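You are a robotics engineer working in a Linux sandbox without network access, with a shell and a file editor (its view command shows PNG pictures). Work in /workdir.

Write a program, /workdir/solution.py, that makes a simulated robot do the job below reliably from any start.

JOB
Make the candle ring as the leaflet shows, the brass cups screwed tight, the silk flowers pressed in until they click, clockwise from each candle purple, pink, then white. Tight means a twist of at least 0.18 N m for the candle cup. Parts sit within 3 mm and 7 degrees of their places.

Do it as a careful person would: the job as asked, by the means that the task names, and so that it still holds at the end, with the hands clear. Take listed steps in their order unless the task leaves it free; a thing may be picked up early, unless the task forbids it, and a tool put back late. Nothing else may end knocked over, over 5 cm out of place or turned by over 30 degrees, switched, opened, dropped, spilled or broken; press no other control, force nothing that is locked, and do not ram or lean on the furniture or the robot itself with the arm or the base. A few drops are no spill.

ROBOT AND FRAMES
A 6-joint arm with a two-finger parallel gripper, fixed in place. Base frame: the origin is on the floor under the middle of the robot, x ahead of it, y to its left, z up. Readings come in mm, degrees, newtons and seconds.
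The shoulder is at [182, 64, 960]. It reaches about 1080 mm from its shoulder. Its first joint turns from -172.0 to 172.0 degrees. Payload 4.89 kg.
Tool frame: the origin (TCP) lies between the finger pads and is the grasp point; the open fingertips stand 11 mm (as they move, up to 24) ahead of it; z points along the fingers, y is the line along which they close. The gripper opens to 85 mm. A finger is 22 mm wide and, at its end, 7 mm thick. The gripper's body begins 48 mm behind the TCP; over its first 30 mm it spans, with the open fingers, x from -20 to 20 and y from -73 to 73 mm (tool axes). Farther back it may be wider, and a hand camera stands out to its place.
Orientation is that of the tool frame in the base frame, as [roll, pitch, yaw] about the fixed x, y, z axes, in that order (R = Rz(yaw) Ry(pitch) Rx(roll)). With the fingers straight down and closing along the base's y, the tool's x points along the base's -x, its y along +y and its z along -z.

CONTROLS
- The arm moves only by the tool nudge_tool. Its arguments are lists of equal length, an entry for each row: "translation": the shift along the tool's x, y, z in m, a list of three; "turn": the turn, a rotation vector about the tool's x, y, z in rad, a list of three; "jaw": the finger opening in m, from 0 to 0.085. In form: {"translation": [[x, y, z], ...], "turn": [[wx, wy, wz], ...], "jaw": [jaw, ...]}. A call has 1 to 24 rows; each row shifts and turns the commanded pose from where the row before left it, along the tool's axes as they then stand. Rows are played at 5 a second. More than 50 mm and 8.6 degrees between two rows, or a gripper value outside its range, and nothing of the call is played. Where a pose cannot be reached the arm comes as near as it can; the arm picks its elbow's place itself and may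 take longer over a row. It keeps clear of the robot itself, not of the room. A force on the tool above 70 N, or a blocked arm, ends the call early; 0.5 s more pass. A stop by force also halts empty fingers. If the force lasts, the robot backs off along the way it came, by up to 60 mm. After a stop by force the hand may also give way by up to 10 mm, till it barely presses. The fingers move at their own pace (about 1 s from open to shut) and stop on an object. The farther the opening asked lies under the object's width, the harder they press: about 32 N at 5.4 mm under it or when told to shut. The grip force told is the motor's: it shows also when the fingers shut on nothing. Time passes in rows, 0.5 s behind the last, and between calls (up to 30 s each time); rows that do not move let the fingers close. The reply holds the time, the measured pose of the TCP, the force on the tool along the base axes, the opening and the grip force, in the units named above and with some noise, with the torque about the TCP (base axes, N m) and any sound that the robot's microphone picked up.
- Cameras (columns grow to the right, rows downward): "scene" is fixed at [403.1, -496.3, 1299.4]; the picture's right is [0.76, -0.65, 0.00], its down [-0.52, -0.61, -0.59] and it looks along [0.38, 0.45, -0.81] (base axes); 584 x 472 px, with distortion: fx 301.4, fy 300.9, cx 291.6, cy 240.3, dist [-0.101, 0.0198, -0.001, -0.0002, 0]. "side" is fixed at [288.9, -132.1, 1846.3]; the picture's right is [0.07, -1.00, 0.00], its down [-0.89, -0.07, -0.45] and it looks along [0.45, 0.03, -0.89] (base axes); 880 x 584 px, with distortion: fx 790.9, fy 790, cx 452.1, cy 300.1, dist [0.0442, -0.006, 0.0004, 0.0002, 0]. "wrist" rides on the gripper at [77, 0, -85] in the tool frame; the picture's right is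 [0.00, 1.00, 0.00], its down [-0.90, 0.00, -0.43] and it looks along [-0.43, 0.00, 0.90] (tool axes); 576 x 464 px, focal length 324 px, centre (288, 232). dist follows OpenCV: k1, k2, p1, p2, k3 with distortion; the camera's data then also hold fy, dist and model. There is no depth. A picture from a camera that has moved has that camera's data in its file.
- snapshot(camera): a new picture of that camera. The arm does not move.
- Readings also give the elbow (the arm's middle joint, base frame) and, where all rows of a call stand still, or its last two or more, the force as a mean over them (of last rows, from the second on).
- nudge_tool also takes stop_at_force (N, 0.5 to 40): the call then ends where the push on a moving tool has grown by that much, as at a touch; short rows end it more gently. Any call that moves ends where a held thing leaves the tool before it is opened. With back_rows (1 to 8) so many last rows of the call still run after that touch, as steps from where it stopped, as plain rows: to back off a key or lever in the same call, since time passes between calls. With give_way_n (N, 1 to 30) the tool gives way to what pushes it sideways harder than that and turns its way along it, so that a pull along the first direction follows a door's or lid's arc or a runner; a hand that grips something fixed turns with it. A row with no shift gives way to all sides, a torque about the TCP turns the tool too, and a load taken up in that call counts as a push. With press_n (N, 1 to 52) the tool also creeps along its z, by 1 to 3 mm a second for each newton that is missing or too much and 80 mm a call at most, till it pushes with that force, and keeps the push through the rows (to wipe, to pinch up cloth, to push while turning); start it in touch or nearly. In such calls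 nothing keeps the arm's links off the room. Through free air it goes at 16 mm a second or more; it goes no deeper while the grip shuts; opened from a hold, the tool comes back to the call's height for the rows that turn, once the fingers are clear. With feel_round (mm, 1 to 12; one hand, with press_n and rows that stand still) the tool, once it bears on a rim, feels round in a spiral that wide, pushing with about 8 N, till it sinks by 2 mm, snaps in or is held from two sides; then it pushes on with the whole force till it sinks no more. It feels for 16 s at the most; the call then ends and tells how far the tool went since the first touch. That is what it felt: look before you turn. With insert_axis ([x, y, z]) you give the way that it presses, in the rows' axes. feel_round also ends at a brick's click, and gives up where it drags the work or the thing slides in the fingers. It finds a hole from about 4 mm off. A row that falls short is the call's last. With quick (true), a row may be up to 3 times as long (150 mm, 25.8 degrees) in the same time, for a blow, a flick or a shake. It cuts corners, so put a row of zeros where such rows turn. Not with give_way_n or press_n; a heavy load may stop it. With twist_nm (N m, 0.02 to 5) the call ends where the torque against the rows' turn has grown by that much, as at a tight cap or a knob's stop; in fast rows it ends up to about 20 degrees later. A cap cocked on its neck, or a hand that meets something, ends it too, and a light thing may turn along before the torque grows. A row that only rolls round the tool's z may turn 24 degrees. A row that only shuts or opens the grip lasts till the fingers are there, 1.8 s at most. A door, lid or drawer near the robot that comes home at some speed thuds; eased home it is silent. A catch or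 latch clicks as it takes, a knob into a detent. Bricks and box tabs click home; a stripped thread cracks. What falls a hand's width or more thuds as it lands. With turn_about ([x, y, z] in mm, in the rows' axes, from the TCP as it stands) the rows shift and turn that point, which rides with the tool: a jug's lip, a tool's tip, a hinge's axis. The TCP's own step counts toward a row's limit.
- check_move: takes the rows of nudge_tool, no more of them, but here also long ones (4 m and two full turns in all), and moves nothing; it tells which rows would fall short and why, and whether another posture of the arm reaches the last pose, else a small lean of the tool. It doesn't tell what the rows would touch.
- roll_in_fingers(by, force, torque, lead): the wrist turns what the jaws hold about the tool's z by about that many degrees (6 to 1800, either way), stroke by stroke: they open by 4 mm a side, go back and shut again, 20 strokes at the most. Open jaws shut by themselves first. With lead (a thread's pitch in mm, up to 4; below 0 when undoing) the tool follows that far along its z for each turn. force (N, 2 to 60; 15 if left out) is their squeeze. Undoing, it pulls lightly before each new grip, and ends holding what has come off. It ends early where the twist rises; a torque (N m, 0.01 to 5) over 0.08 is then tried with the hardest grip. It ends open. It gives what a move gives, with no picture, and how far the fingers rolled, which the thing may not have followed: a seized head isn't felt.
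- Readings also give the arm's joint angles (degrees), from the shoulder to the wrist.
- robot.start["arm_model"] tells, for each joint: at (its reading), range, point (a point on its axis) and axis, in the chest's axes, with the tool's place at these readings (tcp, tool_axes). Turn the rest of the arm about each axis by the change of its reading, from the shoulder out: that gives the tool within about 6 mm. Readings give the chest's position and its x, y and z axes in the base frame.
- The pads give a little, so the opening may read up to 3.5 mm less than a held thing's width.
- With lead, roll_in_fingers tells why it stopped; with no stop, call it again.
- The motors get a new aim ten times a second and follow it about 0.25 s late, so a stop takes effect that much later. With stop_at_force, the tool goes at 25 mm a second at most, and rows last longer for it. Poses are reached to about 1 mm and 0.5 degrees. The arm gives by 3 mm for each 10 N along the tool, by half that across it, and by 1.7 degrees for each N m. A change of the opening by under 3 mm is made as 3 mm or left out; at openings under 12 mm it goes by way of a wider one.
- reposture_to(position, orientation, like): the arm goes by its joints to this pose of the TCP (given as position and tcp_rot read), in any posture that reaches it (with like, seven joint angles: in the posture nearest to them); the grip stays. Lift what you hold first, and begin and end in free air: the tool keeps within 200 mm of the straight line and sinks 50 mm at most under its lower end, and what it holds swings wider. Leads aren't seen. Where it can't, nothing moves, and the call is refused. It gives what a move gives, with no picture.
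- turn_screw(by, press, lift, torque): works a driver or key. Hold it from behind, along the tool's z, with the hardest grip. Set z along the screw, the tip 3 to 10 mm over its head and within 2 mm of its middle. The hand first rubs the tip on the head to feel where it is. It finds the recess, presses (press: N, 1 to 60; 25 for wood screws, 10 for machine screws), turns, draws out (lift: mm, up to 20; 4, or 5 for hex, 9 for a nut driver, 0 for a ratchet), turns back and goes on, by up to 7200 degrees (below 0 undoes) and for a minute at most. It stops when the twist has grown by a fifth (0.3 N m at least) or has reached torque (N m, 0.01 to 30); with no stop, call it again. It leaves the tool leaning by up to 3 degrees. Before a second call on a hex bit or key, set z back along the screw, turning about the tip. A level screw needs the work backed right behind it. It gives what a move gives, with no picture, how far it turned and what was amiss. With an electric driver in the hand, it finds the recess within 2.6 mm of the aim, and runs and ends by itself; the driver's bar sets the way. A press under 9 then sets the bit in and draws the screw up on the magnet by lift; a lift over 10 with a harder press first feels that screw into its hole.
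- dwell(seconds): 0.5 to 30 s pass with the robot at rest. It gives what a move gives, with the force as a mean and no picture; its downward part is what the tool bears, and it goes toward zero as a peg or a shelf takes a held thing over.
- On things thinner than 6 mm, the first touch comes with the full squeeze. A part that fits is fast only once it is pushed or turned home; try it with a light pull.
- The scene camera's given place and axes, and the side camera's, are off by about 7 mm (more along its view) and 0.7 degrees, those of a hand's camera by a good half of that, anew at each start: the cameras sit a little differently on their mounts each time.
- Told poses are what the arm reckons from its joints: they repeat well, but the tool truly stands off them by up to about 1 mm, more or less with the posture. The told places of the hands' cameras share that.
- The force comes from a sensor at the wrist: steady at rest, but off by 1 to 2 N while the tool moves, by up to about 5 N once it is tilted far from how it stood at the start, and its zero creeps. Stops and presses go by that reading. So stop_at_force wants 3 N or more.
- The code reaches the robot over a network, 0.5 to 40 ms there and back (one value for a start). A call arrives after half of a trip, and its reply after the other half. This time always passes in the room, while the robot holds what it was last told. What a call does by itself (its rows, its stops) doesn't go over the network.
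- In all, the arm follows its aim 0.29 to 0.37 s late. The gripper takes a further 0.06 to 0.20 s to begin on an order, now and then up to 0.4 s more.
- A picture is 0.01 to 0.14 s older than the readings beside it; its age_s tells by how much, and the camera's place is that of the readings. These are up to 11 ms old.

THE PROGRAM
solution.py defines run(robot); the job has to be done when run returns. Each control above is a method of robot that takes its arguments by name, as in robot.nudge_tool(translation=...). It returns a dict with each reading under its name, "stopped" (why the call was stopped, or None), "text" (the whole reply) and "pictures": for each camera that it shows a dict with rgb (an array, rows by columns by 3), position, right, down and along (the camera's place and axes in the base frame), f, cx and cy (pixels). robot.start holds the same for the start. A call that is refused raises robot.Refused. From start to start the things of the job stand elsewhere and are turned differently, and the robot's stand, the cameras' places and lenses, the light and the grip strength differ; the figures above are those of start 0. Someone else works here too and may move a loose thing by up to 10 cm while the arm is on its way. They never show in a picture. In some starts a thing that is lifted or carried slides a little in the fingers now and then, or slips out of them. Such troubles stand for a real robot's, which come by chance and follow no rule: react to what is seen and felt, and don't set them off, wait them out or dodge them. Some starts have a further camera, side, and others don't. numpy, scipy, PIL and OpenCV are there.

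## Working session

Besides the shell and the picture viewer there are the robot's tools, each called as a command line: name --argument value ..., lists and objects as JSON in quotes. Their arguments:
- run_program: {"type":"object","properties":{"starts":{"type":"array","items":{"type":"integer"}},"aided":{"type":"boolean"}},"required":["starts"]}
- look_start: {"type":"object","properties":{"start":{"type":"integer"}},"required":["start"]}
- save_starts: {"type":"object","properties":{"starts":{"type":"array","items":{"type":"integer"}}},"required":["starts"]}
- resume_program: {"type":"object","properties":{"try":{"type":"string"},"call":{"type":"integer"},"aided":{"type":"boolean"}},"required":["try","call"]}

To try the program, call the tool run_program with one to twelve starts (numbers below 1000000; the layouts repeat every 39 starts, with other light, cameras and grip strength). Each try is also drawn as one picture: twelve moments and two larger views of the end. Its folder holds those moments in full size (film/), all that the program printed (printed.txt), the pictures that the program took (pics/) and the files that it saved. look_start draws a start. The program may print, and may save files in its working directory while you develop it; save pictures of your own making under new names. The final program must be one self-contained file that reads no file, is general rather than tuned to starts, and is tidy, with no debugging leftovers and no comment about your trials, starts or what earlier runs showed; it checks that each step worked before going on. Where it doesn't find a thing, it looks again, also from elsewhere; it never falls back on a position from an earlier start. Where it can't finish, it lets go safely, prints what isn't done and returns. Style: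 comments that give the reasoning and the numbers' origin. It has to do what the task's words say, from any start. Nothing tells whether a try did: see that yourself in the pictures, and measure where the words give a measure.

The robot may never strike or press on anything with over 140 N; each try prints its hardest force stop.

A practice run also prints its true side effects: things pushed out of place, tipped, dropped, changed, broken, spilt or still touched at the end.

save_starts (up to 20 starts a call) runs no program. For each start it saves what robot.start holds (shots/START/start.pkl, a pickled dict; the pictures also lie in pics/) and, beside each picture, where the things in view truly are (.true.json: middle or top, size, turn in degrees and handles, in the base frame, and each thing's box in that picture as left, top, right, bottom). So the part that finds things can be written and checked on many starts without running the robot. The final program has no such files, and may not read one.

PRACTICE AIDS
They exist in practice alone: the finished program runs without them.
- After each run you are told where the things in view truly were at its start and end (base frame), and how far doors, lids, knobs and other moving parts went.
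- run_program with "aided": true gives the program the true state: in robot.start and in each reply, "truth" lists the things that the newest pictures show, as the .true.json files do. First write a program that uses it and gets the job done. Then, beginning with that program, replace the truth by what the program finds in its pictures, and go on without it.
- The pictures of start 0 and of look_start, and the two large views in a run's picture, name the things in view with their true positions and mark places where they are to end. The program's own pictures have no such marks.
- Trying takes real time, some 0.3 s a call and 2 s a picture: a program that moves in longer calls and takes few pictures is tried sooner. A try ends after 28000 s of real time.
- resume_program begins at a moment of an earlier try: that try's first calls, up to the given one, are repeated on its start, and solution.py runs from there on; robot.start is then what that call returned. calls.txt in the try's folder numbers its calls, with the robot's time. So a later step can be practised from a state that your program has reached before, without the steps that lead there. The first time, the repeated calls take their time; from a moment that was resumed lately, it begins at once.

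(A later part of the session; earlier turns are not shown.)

```bash
cd /workdir; cat src/dev2.py src/dev3.py; cat tools/env.py tools/ed.py tools/sum.sh tools/lg.sh tools/rtest.py; ls runs | tail -40
```

```text
# ======================================================== development only
import pickle, builtins, time as _t, traceback
_log=open('log.txt','w'); _J=[]
def print(*a,**k):
    if a and isinstance(a[0],str) and a[0].startswith(('Looking','Stopped','Not fitted','The candle')): builtins.print(*a)
    builtins.print(('%6.1f'%_J[0].arm.reply['clock']) if _J else '',*a,file=_log,**k); _log.flush()
np.set_printoptions(precision=1,suppress=True,linewidth=200)
def _f(x):
    if isinstance(x,Part): return '<%s %s t%.1f y%.0f>'%(x.kind,x.foot,x.tilt,bearing(x.axis))
    if isinstance(x,Grasp): return '<G sl%.0f w%.0f>'%(np.degrees(np.arctan2(-x.part.axis[0],-x.part.axis[2])),x.width)
    if isinstance(x,Stance): return '<S %.1f %s z%s>'%(x.room,x.p,x.axes[:,2])
    if isinstance(x,View): return 'V%s'%getattr(x,'n','')
    if isinstance(x,(tuple,list,set)): return '('+' '.join(_f(y) for y in list(x)[:6])+')'
    if isinstance(x,np.ndarray): return np.array2string(x,precision=2) if x.size<7 else '[..]'
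    if isinstance(x,(float,np.floating)): return '%.2f'%x
    return str(x) if isinstance(x,(str,int,bool,np.bool_,type(None))) else ''
def _trace(cls,name,extra=None,when=None):
    old=getattr(cls,name)
    def new(self,*a,**k):
        t=_t.process_time()
        try: r=old(self,*a,**k)
        except Trouble as e:
            print(' !',name,_f(a),e); raise
        if when is None or when(self,*a,**k): print(name,_f(a),'->',_f(r),extra(self) if extra else '','[%.1fs]'%(_t.process_time()-t) if _t.process_time()-t>1.5 else '')
        return r
    setattr(cls,name,new)
_STD={'clock','position','tcp_rot','ft_force','moment','width','grip_force','joint angles','elbow',"joints allow a turn about the tool's z of",'chest position','chest axes','truth','pictures','mean force'}
def _arm(a): return '%s F%s M%s w%.1f %s'%(a.p,a.reply['ft_force'],a.reply['moment'],a.width,[l[:260].split('; the commanded')[0] for l in a.reply['text'].split('\n') if l.split(':')[0] not in _STD])
_look=Job.look; _n=[0]
def _look2(self):
    v=_look(self); _n[0]+=1; v.n=_n[0]; c=self.camera
    pickle.dump(dict(png=cv2.imencode('.png',v.rgb)[1],p=v.p,axes=v.axes,width=v.opening,place=c.place,frame=c.frame,grey=c.grey,
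        held=None if self.held is None else (self.held.kind,self.held.foot,self.held.axis),plumb=self.plumb,by=[f.name for f in traceback.extract_stack()[-6:-1]],todo=self.todo[:1],
        ring=None if self.ring is None else (self.ring.centre.copy(),self.ring.yaw,{k:list(x) for k,x in self.ring.fitted.items()}),
        bench=None if self.bench is None else ([(p.kind,p.foot,p.axis) for p in self.bench.parts],self.bench.holders,self.bench.leaflet,self.bench.extent)),open('v%03d.pkl'%v.n,'wb'))
    return v
Job.look=_look2
_init=Job.__init__
def _init2(self,robot): _init(self,robot); _J.append(self)
Job.__init__=_init2
for n in ('fit_part','put_down','feel_length','insert','press_home','screw_tight','recover','hover'): _trace(Job,n)
_trace(Job,'pick',lambda j:'w%.1f held %s'%(j.arm.width,_f(j.held)))
_trace(Job,'gauge',lambda j:'V%d held %s ax %s'%(_n[0],j.held.foot,j.held.axis*57.3))
_trace(Job,'set_up',lambda j:'ring %s %.2f mount %s'%(j.ring.centre,j.ring.yaw,j.camera.place))
_fit=Bench.fit
def _fit2(self,*a,**k):
    m,p=_fit(self,*a,**k); p.m=m.mean(); return m,p
Bench.fit=_fit2
_trace(Bench,'survey',lambda b:'V%d '%_n[0]+' '.join('%.2f%s'%(p.m,_f(p)) for p in sorted(b.parts,key=lambda p:p.kind))+' holders %s leaflet %s'%([(h[0][:2].round().tolist(),(2*h[2]).round().tolist()) for h in b.holders],b.leaflet is not None),when=lambda b,*a:b is _J[0].bench)
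_trace(Job,'gauge_collar',lambda j:'V%d held %s'%(_n[0],j.held.foot)); _trace(Rosette,'rise'); _trace(Job,'inspect',lambda j:'V%d'%_n[0])
_trace(Job,'in_place',lambda j:'V%d'%_n[0])
_trace(Bench,'fit',when=lambda b,*a,**k:'halvings' not in k); _trace(Bench,'recentre')
_trace(Ring,'track',lambda r:'%s %.2f'%(r.centre[:2],r.yaw)); _trace(Ring,'follow'); _trace(Planner,'regrasp')
_trace(Arm,'touch',_arm,when=lambda a,*x:a.reply['stopped'] or a.load is not None); _trace(Arm,'feel_for_hole',_arm); _trace(Arm,'unload',_arm)
_take=Arm.take
def _take2(self,reply):
    r=_take(self,reply)
    if _J and ('rolled' in reply['text'] or 'heard' in reply['text'] or (reply['stopped'] and 'as much as was asked' not in reply['stopped'])): print('   reply',_arm(self))
    return r
Arm.take=_take2

# ---- practice harness: lets go of the carried part at random, to exercise the recovery
_D=dict(left=None,count={},rng=None,travel=False)
def _truth(job,kind):
    name=dict(collar='collar',cup='cup',candle='dinner',pink='rose',purple='chrys',white='carn')[kind]
    return [t.get('centre') for t in (job.arm.reply.get('truth') or []) if name in t['name']]
_pick=Job.pick
def _pick3(self,part,grasp):
    _D['left']=None
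    _pick(self,part,grasp)
    if _D['rng'] is None: _D['rng']=np.random.default_rng(int(abs(self.ring.centre[0]*1000))+SEED)
    key=self.todo[0]
    if part.kind in DROP and _D['count'].get(key,0)<MOST and _D['rng'].random()<CHANCE:
        _D['left']=int(_D['rng'].integers(2,ROWS)); _D['count'][key]=_D['count'].get(key,0)+1
Job.pick=_pick3
_travel=Arm.travel
def _travel3(self,*a,**k):
    _D['travel']=True
    try: return _travel(self,*a,**k)
    finally: _D['travel']=False
Arm.travel=_travel3
_play=Arm.play
def _play3(self,points,frames,**o):
    if self.load is None or not _D['travel'] or _D['left'] is None: return _play(self,points,frames,**o)
    k=_D['left']
    if k>len(points) and len(points)>=20:
        _D['left']-=len(points); return _play(self,points,frames,**o)
    if k>len(points) and _D['rng'].random()<0.5:
        _D['left']-=len(points); return _play(self,points,frames,**o)
    k=min(k,len(points)); _D['left']=None
    p,axes,shifts,turns=self.p,self.axes,[],[]
    for point,frame in list(zip(points,frames))[:k+2][:24]:
        shifts.append((axes.T@(point-p)/1000).tolist()); turns.append(Rotation.from_matrix(axes.T@frame).as_rotvec().tolist()); p,axes=point,frame
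    wide=min(85,self.width+16)/1000
    self.take(self.robot.nudge_tool(translation=shifts,turn=turns,jaw=[0 if i<k-1 else wide for i in range(len(shifts))]))
    self.jaw=wide*1000; _play(self,[self.p]*4,[self.axes]*4)
    print('DROPPED',_J[0].held.kind,'at',self.p); self.jaw=0.0
    r=_play(self,[self.p]*2,[self.axes]*2); r['stopped']='forced drop'; return r
Arm.play=_play3
_fp=Job.fit_part
def _fp3(self,kind,number):
    if kind==STOP: raise SystemExit
    if FLIP and not _D.get('flipped'):
        _D['flipped']=True
        bench,pl=self.bench,self.planner
        part=self.inspect(min([p for p in bench.parts if p.kind=='collar'],key=lambda p:norm(p.foot)))
        others=bench.obstacles(part); best=(-99,)
        for g in [hub_grasp(s) for s in both_ways((45,54))]:
            take=pl.stance(g.part,part,g.opening,others).room
            for spot in bench.stations(others,part.middle):
                for yaw in range(0,360,30):
                    rest=part.resting(spot,tilted(108,yaw)); st=pl.stance(g.part,rest,g.opening,others)
                    m=min(take,st.room,20)-20*abs(st.axes[2,1])
                    if m>best[0]: best=(m,g,rest)
        print('FLIP',_f(best))
        if best[0]>1:
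            self.pick(part,best[1]); _D['left']=None; self.inspect(self.put_down(best[2]))
    return _fp(self,kind,number)
Job.fit_part=_fp3
_run=run
def run(robot):
    try: _run(robot)
    except SystemExit: _J[0].arm.shift(60*UP); print('The candle test is over')
import sys,os; sys.path.insert(0,'/workdir/tools')
from data import *
exec(compile(''.join(open(f'/workdir/src/{n}.py').read() for n in ('a_core','b_arm','c_plan','d_see','e_find')),'all','exec'))
def camera_of(d):
    v=d['views'][0]; c=Camera(v['cam'],v['p'],v['axes']); c.place=d['place']; return c
def views_of(d,c,*tags): return [View(c,v['rgb'],v['p'],v['axes'],v['width']) for v in d['views'] if v['tag'] in tags or not tags]
def view_pkl(f,c=None):
    p=pickle.load(open(f,'rb')); c=c or Camera(p,p['tcp'],p['R']); return View(c,p['rgb'],p['tcp'],p['R'],p['width'])
COL=dict(green=(0,200,0),brass=(255,220,0),wood=(130,80,30),wax=(0,200,255),pink=(255,90,150),purple=(130,0,220),white=(255,255,255))
def classes(v):
    im=sum(v.maps[k][...,None]*np.array(c) for k,c in COL.items()); im[v.clear==0]=v.rgb[v.clear==0]*1.5+[40,0,0]
    return im

NAME=dict(collar='collar',cup='cup',candle='dinner',pink='rose',purple='chrys')
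def setup(d):
    c=camera_of(d); T=[t for t in d['truth'] if 'ring' in t['name']][0]; r=Ring(np.array(T['centre'],float)-[0,0,21])
    v=views_of(d,c,'ring')[0]; g=np.mean([v.sample(v.rgb.astype(np.float32),level_grid(r.centre,25,2)).mean((0,1)) for v in views_of(d,c,'ring')],0); c.grey=g/g[1]
    calibrate(c,r,views_of(d,c,'ring')); return c,r

def dump(run,n):
    """View of a dev2 dump; .d = the dict, .ring, .bench, .held"""
    d=pickle.load(open(f'/workdir/runs/{run}/v{n:03d}.pkl','rb'))
    c=Camera.__new__(Camera); c.focal=np.array([324.5,324.5]); c.centre=np.array([288.,232.]); 
    if 'focal' in d: c.focal,c.centre=d['focal'],d['centre']
    c.place,c.frame,c.grey=d['place'],d['frame'],d['grey']
    v=View(c,cv2.imdecode(d['png'],1),d['p'],d['axes'],d['width']); v.d=d; v.n=n
    v.held=None if d['held'] is None else Part(*d['held'])
    v.ring=v.bench=None
    if d['ring'] is not None:
        v.ring=Ring(d['ring'][0]); v.ring.yaw=d['ring'][1]; v.ring.fitted=d['ring'][2]
    if d['bench'] is not None:
        b=v.bench=Bench(v.ring); b.parts=[Part(*p) for p in d['bench'][0]]; b.holders,b.leaflet,b.extent=d['bench'][1:4]
    return v
def crop(v,part,size=300,im=None,draw=True,half=None):
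    """zoomed crop round a part with its outline"""
    im=(v.rgb if im is None else im).clip(0,255).astype(np.uint8)
    c=v.project(part.at(part.length/2)); r=half or max(part.length,60)*0.75*v.camera.focal[0]/max((part.middle-v.eye)@(v.axes@v.camera.frame)[:,2],20)
    s=size/2/r; M=np.array([[s,0,size/2-s*c[0]],[0,s,size/2-s*c[1]]])
    out=cv2.warpAffine(im,M,(size,size),flags=cv2.INTER_CUBIC)
    if draw:
        circle=heading(np.arange(0,360,10)); F=np.array([*square_to(part.axis),part.axis])
        for m,piece in PIECES[part.kind]:
            pts=np.vstack([r_*circle+h*UP for h,r_ in piece])@F+part.foot
            px=v.project(pts)@M[:,:2].T+M[:,2]
            cv2.polylines(out,[cv2.convexHull((px*8).round().astype(np.int32))],True,(0,255,255),1,cv2.LINE_AA,3)
    cv2.putText(out,str(getattr(v,'n','')),(3,14),0,0.5,(255,0,0),1)
    return out

def ccrop(v,part,size=300,half=55,im=None):
    """crop with a collar's dish and hub drawn"""
    im=(v.rgb*1.3 if im is None else im).clip(0,255).astype(np.uint8)
    c=v.project(part.middle); r=half*v.camera.focal[0]/max((part.middle-v.eye)@(v.axes@v.camera.frame)[:,2],20)
    s=size/2/r; M=np.array([[s,0,size/2-s*c[0]],[0,s,size/2-s*c[1]]])
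    out=cv2.warpAffine(im,M,(size,size),flags=cv2.INTER_CUBIC)
    circle=heading(np.arange(0,360,10)); F=np.array([*square_to(part.axis),part.axis])
    for h,r_,col in ((12,11,(255,0,0)),(0,11,(0,100,255)),(6.7,37,(0,255,255))):
        px=v.project((r_*circle+h*UP)@F+part.foot)@M[:,:2].T+M[:,2]
        cv2.polylines(out,[(px*8).round().astype(np.int32)],True,col,1,cv2.LINE_AA,3)
    cv2.putText(out,str(getattr(v,'n','')),(3,14),0,0.5,(255,0,0),1)
    return out
def show(ims,w=4):
    ims=list(ims)
    while len(ims)%w: ims.append(0*ims[0])
    cv2.imwrite('/workdir/v/a.png',np.vstack([np.hstack(ims[i:i+w]) for i in range(0,len(ims),w)])[...,::-1])
np.set_printoptions(precision=2,suppress=True,linewidth=200)
def sub(f,a,b,n=1):
    p='/workdir/src/'+f+'.py'; s=open(p).read()
    assert s.count(a)>=1, ('missing',a[:60])
    assert n!=1 or s.count(a)==1, ('several',a[:60])
    open(p,'w').write(s.replace(a,b))
def between(f,a,b,new):
    p='/workdir/src/'+f+'.py'; s=open(p).read()
    i=s.index(a); j=s.index(b,i) if b else len(s)
    open(p,'w').write(s[:i]+new+s[j:])
#!/bin/bash
# sum.sh RUNPREFIX : anomalies per start
for d in /workdir/runs/$1_start*; do echo "== $(basename $d)"; grep -E "Looking|Stopped|Not fitted|press_home|insert.*False|feel_length|rolled.*stopped|thud|crack|screw_tight.*False" $d/log.txt | grep -v -E "unload|  ! " | sed -E 's/ -> None//; s/reply.*w[0-9.]+ //; s/, .strokes.*/]/; s/fingers rolled/r/; s/Looking again: //; s/; the commanded pose is now the measured one//; s/a move was cut short: stopped in row [0-9]+: //' | cut -c1-110 | tr -s ' ' | tr '\n' ';'; echo; done
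#!/bin/bash
# lg.sh RUN T0 T1 : log lines between two times, compacted
awk -v a=$2 -v b=$3 '$1+0>=a && $1+0<=b' /workdir/runs/$1/log.txt | grep -v -E "^ *[0-9.]+ (unload|Looking)" | sed -E 's/ M\[[^]]*\]//; s/stopped in row ([0-9]+): the force on the tool changed by as much as was asked/S\1/; s/-> None//; s/the tool went since the first touch/went/; s/holders.*//; s/; the commanded pose is now the measured one//' | tr -s ' ' | cut -c1-${4:-230}
exec(open('/workdir/tools/env.py').read())
import glob,time,copy
np.set_printoptions(precision=1,suppress=True)
run=sys.argv[1]; rng=np.random.default_rng(0)
for f in sorted(glob.glob(f'/workdir/runs/{run}/v*.pkl')):
    n=int(f[-7:-4]); by=pickle.load(open(f,'rb'))['by']
    tag='gauge' if 'gauge' in by else 'insert' if 'insert' in by else None
    if not tag or (110<n<160): continue
    v=dump(run,n); H=v.held.carried_to(v.p,v.axes); r0=copy.deepcopy(v.ring); t=time.time()
    ok=r0.track(v,H); t=time.time()-t
    out='%d %s %s %s %s %.1f (%.1fs)'%(n,tag,v.held.kind,ok,r0.centre[:2]-v.ring.centre[:2],r0.yaw-v.ring.yaw,t)
    r=copy.deepcopy(r0); r.centre[:2]+=2.5*heading(rng.uniform(0,360))[:2]
    ok=r.track(v,H); out+=' | small %s %s %.1f'%(ok,r.centre[:2]-r0.centre[:2],r.yaw-r0.yaw)
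    r=copy.deepcopy(r0); r.centre[:2]+=rng.uniform(12,60)*heading(rng.uniform(0,360))[:2]
    if r.track(v,H): out+=' | FALSE'
    if tag=='gauge':
        r=copy.deepcopy(r0); r.centre[:2]+=90*heading(rng.uniform(0,360))[:2]; r.yaw+=rng.uniform(-20,20)
        try: r.follow(v,H); out+=' | follow %s %.1f'%(r.centre[:2]-r0.centre[:2],r.yaw-r0.yaw)
        except Trouble as e: out+=' | %s'%e
    print(out)
010_start3
010_start7
011_start11
011_start13
011_start19
011_start2
011_start23
011_start25
011_start28
011_start34
011_start37
011_start7
012_start0
013_start0
013_start2
014_start39
014_start46
014_start50
014_start62
015_start40
015_start42
015_start43
015_start44
015_start45
015_start47
015_start48
015_start49
015_start51
015_start52
015_start56
015_start69
016_start43
017_start43
017_start45
017_start46
017_start48
017_start50
017_start56
018_start43
018_start56
```

```bash
cd /workdir; cat tools/ctest.py; ls /tmp/*.py; tools/sum.sh 017; cat src/x2.py
```

```text
# ctest.py RUNGLOB : collar fits on all inspect pairs
exec(open('/workdir/tools/env.py').read())
import glob,time
np.set_printoptions(precision=2,suppress=True,linewidth=200)
for d in sorted(glob.glob('/workdir/runs/'+sys.argv[1])):
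    run=os.path.basename(d); n=10; N=len(glob.glob(d+'/v*.pkl'))
    while n<min(N,int(sys.argv[2]) if len(sys.argv)>2 else 70):
        n+=1; dd=pickle.load(open(f'{d}/v{n:03d}.pkl','rb'))
        if 'inspect' not in dd['by'] or dd['todo'][0][0]!='collar': continue
        vs=[dump(run,n),dump(run,n+1)]; n+=1
        b=vs[0].bench; aim=triangulate(np.array([v.eye for v in vs]),np.array([v.axes@v.camera.sight for v in vs]))
        t=time.time(); m,p=b.fit('collar',aim,vs); t=time.time()-t
        M=Rosette(vs); inv=M.climb(lambda x:Part('collar',p.at(12)+[*x,0],-p.axis),(0,0),(1,1))[0]
        fs,fp=M.loosen(p)
        dots=[dark_dot(v,p.at(11.5),6) for v in vs]
        print(run,n-1,m,p.foot,'t%.0f'%p.tilt,'inv %+.3f'%(inv-m.mean()),'free %+.3f t%.1f dz%.1f'%(fs-m.mean(),fp.tilt,fp.middle[2]-p.middle[2]),'dot',np.mean(dots,0)[:2]-p.foot[:2] if all(x is not None for x in dots) else None,'%.1fs'%t)
/tmp/a.py
/tmp/b.py
/tmp/c.py
/tmp/cfg.py
/tmp/e.py
/tmp/e1.py
/tmp/ed.py
/tmp/g.py
/tmp/r.py
/tmp/r2.py
/tmp/t.py
/tmp/t2.py
/tmp/x.py
== 017_start43
 124.8 the collar is not where it was.; 190.5 the fingers did not close on the collar.; 257.2 the fingers did not close on the collar.; 327.2 the fingers did not close on the collar.; 397.4 ['heard: thud, thud, thud']; 400.6 a move was cut short: forced drop.; 472.2 the collar is not where it was.; 567.3 the fingers did not close on the collar.; 568.9 Stopped: a step failed 7 times.; 570.0 Not fitted: collar at place 0, collar at place 4, collar at place 8, cup at place 0, cup at place 4, cu;
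== 017_start45
 151.0 ['heard: thud']; 154.2 a move was cut short: forced drop.; 263.8 a move was cut short: forced drop.; 374.4 the collar is not in the fingers as meant.; 444.5 ['heard: thud', 'stops so far: 1, the hardest at 70 N']; 447.7 a move was cut short: forced drop.; 597.7 the collar is not where it was.; 667.9 ['heard: thud', 'stops so far: 1, the hardest at 70 N']; 672.0 a move was cut short: forced drop.; 743.6 ['heard: thud', 'stops so far: 1, the hardest at 70 N']; 746.8 a move was cut short: forced drop.; 799.3 the collar is not where it was.; 865.8 the fingers did not close on the collar.;
== 017_start46
 105.2 the fingers did not close on the collar.; 222.3 ['heard: thud']; 225.3 a move was cut short: forced drop.; 291.3 ['heard: thud']; 294.3 a move was cut short: forced drop.; 343.4 the collar is not where it was.; 465.6 no room to take the collar.; 513.1 no room to take the collar.; 560.4 no room to take the collar.; 610.0 no room to take the collar.; 658.1 no room to take the collar.; 706.6 no room to take the collar.; 755.4 no room to take the collar.; 766.2 Stopped: a step failed 7 times.; 767.2 Not fitted: collar at place 8, cup at place 0, cup at place 4, cup at place 8, pink at place 2, pink at;
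== 017_start48
 168.6 the collar is not where it was.; 275.8 the fingers did not close on the collar.; 380.4 a move was cut short: forced drop.; 488.5 the held thing left the tool.;
== 017_start50
 116.0 the collar is not where it was.; 184.7 a move was cut short: forced drop.; 255.1 the fingers did not close on the collar.; 420.6 ['heard: thud']; 423.7 a move was cut short: forced drop.; 487.3 a move was cut short: forced drop.; 605.1 ['heard: thud']; 608.2 a move was cut short: forced drop.; 663.4 a move was cut short: forced drop.;
== 017_start56
 164.7 the fingers did not close on the collar.; 227.5 the fingers did not close on the collar.; 289.9 the fingers did not close on the collar.; 353.5 a move was cut short: forced drop.; 418.5 the fingers did not close on the collar.; 480.3 the fingers did not close on the collar.; 540.0 the fingers did not close on the collar.; 541.6 Stopped: a step failed 7 times.; 542.6 Not fitted: collar at place 0, collar at place 4, collar at place 8, cup at place 0, cup at place 4, cu;

def run(robot):
    job=Job(robot); arm=job.arm
    job.set_up(); bench,planner=job.bench,job.planner
    part=job.inspect(min([p for p in bench.parts if p.kind=='collar'],key=lambda p:norm(p.foot)))
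    job.pick(part,final_grasps('collar')[0])
    part=job.put_down(job.roomiest([UP]))
    home=part.foot.copy()
    def G(slant,aside,corner,inv):
        h=corner+(11-aside)*np.sin(np.radians(abs(slant)))
        return Grasp('collar',12-h if inv else h,22,slant+180*inv,0,12,aside=aside*np.sign(slant))
    def trials(part,inv):
        part=job.inspect(part); like=None
        for corner in (8.6,7.4,9.6):
            for aside in (5,8,11,14):
                g=G(-45,aside,corner,inv)
                if norm(part.foot[:2]-home[:2])>25:
                    job.pick(part,Grasp('collar',12-8.6 if inv else 8.6,22,180*inv,0,12)); 
                    part=job.inspect(job.put_down(part.resting([*home[:2],bench.level],part.axis))); like=None
                st=planner.stance(g.part,part,g.opening,bench.obstacles(part),like)
                if like is None: arm.travel(st.p+45*UP,st.axes,bench.obstacles(),g.opening)
                else: arm.line(st.p+45*UP,st.axes)
                like=st.axes
                bench.parts.remove(part); old=part
                m,part=bench.recentre(part,[job.look()]); m,part=bench.recentre(part,[job.look()]) if norm(part.foot-old.foot)>6 else (m,part); bench.parts.append(part)
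                st=planner.stance(g.part,part,g.opening,bench.obstacles(part),like)
                arm.settle(st.p+5*UP,st.axes); f0=arm.force.copy()
                felt=arm.touch(-5*UP,3,1.0); arm.stay(2); dz=arm.p-st.p; f1=arm.force-f0
                w=arm.grip(0); f2=arm.force-f0
                arm.shift(6*UP,3,rest=2); w2=arm.width; arm.shift(-5.5*UP,3,rest=1)
                print('TRIAL inv',inv,'corner',corner,'aside',aside,'moved before %.1f'%norm(part.foot-old.foot),'felt',felt,'off',dz,'F',f1,'w %.1f %.1f'%(w,w2),'F',f2)
                arm.grip(g.opening); arm.shift(45*UP)
        return job.inspect(part)
    part=trials(part,0)
    others=bench.obstacles(part); best=(-99,)
    for g in [G(s,8,8.2,0) for s in (-45,45)]:
        take=planner.stance(g.part,part,g.opening,others).room
        for yaw in range(0,360,30):
            rest=part.resting([*home[:2],bench.level],tilted(108,yaw)); st=planner.stance(g.part,rest,g.opening,others)
            m=min(take,st.room,20)-20*abs(st.axes[2,1])
            if m>best[0]: best=(m,g,rest)
    job.pick(part,best[1]); part=job.put_down(best[2]); part.foot[:2]=best[2].middle[:2]-25*unit(best[2].axis[:2])*np.sign(best[2].axis[2])
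    part=job.inspect(part)
    trials(part,1)
    arm.shift(60*UP)
```

```bash
cd /workdir; ls -lt /tmp/*.py | head -5; grep -l dog /tmp/*.py; cat $(grep -l dog /tmp/*.py | head -1)
```

```text
-rw-r--r-- 1 agent agent 1432 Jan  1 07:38 /tmp/a.py
-rw-r--r-- 1 agent agent 7078 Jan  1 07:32 /tmp/x.py
-rw-r--r-- 1 agent agent 1401 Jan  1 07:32 /tmp/e.py
-rw-r--r-- 1 agent agent   76 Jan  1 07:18 /tmp/cfg.py
-rw-r--r-- 1 agent agent 2448 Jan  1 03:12 /tmp/e1.py
/tmp/a.py
exec(open('/workdir/tools/env.py').read())
import re
cases=[]
for s in (43,45,46,48,50,56):
    run='017_start%d'%s
    for l in open('runs/%s/log.txt'%run):
        m=re.search(r' inspect .*-> <collar \[([^\]]*)\] t([0-9.]+) y(-?\d+)> V(\d+)',l)
        if m:
            p=Part('collar',np.array(m.group(1).split(),float),tilted(float(m.group(2)),float(m.group(3)))); n=int(m.group(4))
            if p.tilt>90: p=Part('collar',p.at(12),-p.axis); inv=1
            else: inv=0
            off=p.foot[2]>742
            if off or len(cases)%1==0 and (n%3==0): cases.append((run,n,p,inv,off))
heights=np.arange(0,12,0.25)
def feats(v):
    r,g,b=np.moveaxis(np.log(blur(v.rgb/v.camera.grey,0.6)+6).astype(np.float32),-1,0)
    return dict(green=v.maps['green'],leaf=v.maps['leaf'],gl=v.maps['green']+v.maps['stem'],red=r-g,dog=r-blur(r,2.5),dogred=(r-g)-blur(r-g,3),ry=np.dstack([2*(r-g),(r+g)/2-b]))
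for run,n,p,inv,off in cases:
    vs=[dump(run,k) for k in (n-2,n-1,n)]; F=[feats(v) for v in vs]; out=[]
    for k in F[0]:
        def level(radii):
            band=radii[:,None,None]*Rosette.CIRCLE
            return heights[np.argmin([np.std([v.sample(f[k],p.spots(band+h*UP)) for v,f in zip(vs,F)],0).mean() for h in heights])]
        out.append('%s %5.2f'%(k,level(np.arange(24,36,0.5))-level(np.arange(13,18,0.5))))
    print(run[-2:],'%3d'%n,'inv' if inv else '   ','OFF' if off else '   ','t%2.0f'%p.tilt,' '.join(out))
```

```bash
cd /workdir; grep -h TRIAL runs/018_start*/log.txt | sed -E 's/ off.*F \[[^]]*\] w/ w/' | cut -c1-110 | grep "inv 1"; grep -h -A3 "did not close" runs/017_start56/log.txt | grep " ! " | cut -c1-150
```

```text
 356.7 TRIAL inv 1 corner 8.6 aside 5 moved before 0.6 felt False w 0.0 0.0 F [-0.7 -0.4  5.7]
 369.4 TRIAL inv 1 corner 8.6 aside 8 moved before 3.6 felt True w 0.0 0.0 F [ 0.1 -0.6  1.5]
 384.1 TRIAL inv 1 corner 8.6 aside 11 moved before 7.8 felt True w 0.0 0.0 F [-0.6  0.4  1.9]
 398.7 TRIAL inv 1 corner 8.6 aside 14 moved before 2.6 felt True w 0.0 0.0 F [0.5 0.2 1.1]
 164.7  ! pick (<collar [948.8 352.2 739.5] t0.0 y0> <G sl14 w22>) the fingers did not close on the collar
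 164.7  ! fit_part (collar 0) the fingers did not close on the collar
 227.5  ! pick (<collar [567.6 257.6 751.5] t180.0 y-180> <G sl-135 w22>) the fingers did not close on the collar
 227.5  ! fit_part (collar 0) the fingers did not close on the collar
 289.9  ! pick (<collar [581.6 248.2 751.5] t180.0 y-180> <G sl-135 w22>) the fingers did not close on the collar
 289.9  ! fit_part (collar 0) the fingers did not close on the collar
 418.5  ! pick (<collar [606.5 268.  751.5] t180.0 y-180> <G sl-135 w22>) the fingers did not close on the collar
 418.5  ! fit_part (collar 0) the fingers did not close on the collar
 480.3  ! pick (<collar [609.1 258.3 751.5] t180.0 y-180> <G sl-135 w22>) the fingers did not close on the collar
 480.3  ! fit_part (collar 0) the fingers did not close on the collar
 540.0  ! pick (<collar [607.4 248.6 751.5] t180.0 y-180> <G sl-135 w22>) the fingers did not close on the collar
 540.0  ! fit_part (collar 0) the fingers did not close on the collar
```

```bash
cd /workdir; grep -h -E "pick .*t180" runs/017_start*/log.txt | cut -c1-170; cat /tmp/e.py
```

```text
 190.5  ! pick (<collar [597.3 181.9 752. ] t180.0 y-180> <G sl-135 w22>) the fingers did not close on the collar
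 257.2  ! pick (<collar [599.9 192.6 752. ] t180.0 y-180> <G sl-135 w22>) the fingers did not close on the collar
 327.2  ! pick (<collar [607.4 200.5 752. ] t180.0 y-180> <G sl-135 w22>) the fingers did not close on the collar
 393.8 pick (<collar [620.9 208.3 752. ] t180.0 y-180> <G sl-135 w22>) -> None w20.3 held <collar [ 7.6 -0.  22.9] t44.9 y0> 
 216.6 pick (<collar [542.3 113.2 752.2] t180.0 y-180> <G sl-135 w22>) -> None w20.8 held <collar [ 7.5 -0.  22.5] t45.0 y0> 
 799.3  ! pick (<collar [760.2 375.7 752.2] t180.0 y-180> <G sl-135 w22>) the collar is not where it was
 865.8  ! pick (<collar [760.5 375.6 752.2] t180.0 y-180> <G sl-135 w22>) the fingers did not close on the collar
 921.9 pick (<collar [771.5 370.  752.2] t180.0 y-180> <G sl-135 w22>) -> None w20.8 held <collar [ 7.9  0.  22.4] t44.8 y-0> 
 275.8  ! pick (<collar [540.1 380.6 751.5] t180.0 y-180> <G sl-135 w22>) the fingers did not close on the collar
 375.5 pick (<collar [550.7 372.3 751.5] t180.0 y-180> <G sl-135 w22>) -> None w20.4 held <collar [ 8.9 -0.  23.4] t45.3 y1> 
 483.8 pick (<collar [570.3 386.6 751.5] t180.0 y-180> <G sl-135 w22>) -> None w20.1 held <collar [ 8.2 -0.  22.3] t45.1 y1> 
 590.5 pick (<collar [519.2 483.1 739.5] t0.0 y0> <G sl0 w22>) -> None w21.6 held <collar [ 0.1  0.  32.6] t180.0 y-90> 
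 180.1 pick (<collar [626.6 172.  751.7] t180.0 y-180> <G sl-135 w22>) -> None w20.3 held <collar [ 7.7 -0.  23. ] t44.6 y0> 
 255.1  ! pick (<collar [616.9 133.  751.7] t180.0 y-180> <G sl-135 w22>) the fingers did not close on the collar
 320.7 pick (<collar [626.1 140.4 751.7] t180.0 y-180> <G sl-135 w22>) -> None w20.3 held <collar [ 8.5  0.  23.1] t44.9 y-0> 
 545.8 pick (<collar [ 738.6 -165.9  739.7] t0.0 y0> <G sl0 w22>) -> None w21.3 held <collar [-0.3 -0.  32.4] t180.0 y90> 
 227.5  ! pick (<collar [567.6 257.6 751.5] t180.0 y-180> <G sl-135 w22>) the fingers did not close on the collar
 289.9  ! pick (<collar [581.6 248.2 751.5] t180.0 y-180> <G sl-135 w22>) the fingers did not close on the collar
 347.6 pick (<collar [592.8 241.5 751.5] t180.0 y-180> <G sl-135 w22>) -> None w20.4 held <collar [ 8.6 -0.  23.7] t44.8 y0> 
 418.5  ! pick (<collar [606.5 268.  751.5] t180.0 y-180> <G sl-135 w22>) the fingers did not close on the collar
 480.3  ! pick (<collar [609.1 258.3 751.5] t180.0 y-180> <G sl-135 w22>) the fingers did not close on the collar
 540.0  ! pick (<collar [607.4 248.6 751.5] t180.0 y-180> <G sl-135 w22>) the fingers did not close on the collar
exec(open('/workdir/tools/ed.py').read())
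sub('e_find','''        facing = unit([view.eye - part.middle for view in self.views]) @ part.axis
        samples = [view.sample(image, part.spots(np.vstack([self.face + part.length * top * UP, self.dish])))
                   for view, image, top in zip(self.views, self.images, facing > 0)]
''','''        samples = [view.sample(image, part.spots(np.vstack([self.face + part.length * top * UP, self.dish])))
                   for view, image, top in zip(self.views, self.images, self.facing(part) > 0)]
''')
sub('e_find','''    def match(self, part):
        """For each picture, how well the leaves''','''    def facing(self, part):
        return unit([view.eye - part.middle for view in self.views]) @ part.axis

    def match(self, part):
        """For each picture, how well the leaves''')
sub('e_find','''        # Leaves cover some 60 % of the dish. Seen edge-on, any green streak would match.
''','''        # Leaves cover some 60 % of the dish.
''')
sub('e_find','''        return (np.minimum(leaves, 1) + hub) / 2 * ramp(np.abs(facing), 0.1, 0.55)

    def score(self, part):
        return self.match(part).mean()
''','''        return (np.minimum(leaves, 1) + hub) / 2

    def score(self, part):
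        # Seen edge-on, any green streak would match.
        return np.mean(self.match(part) * ramp(np.abs(self.facing(part)), 0.1, 0.55))
''')
```

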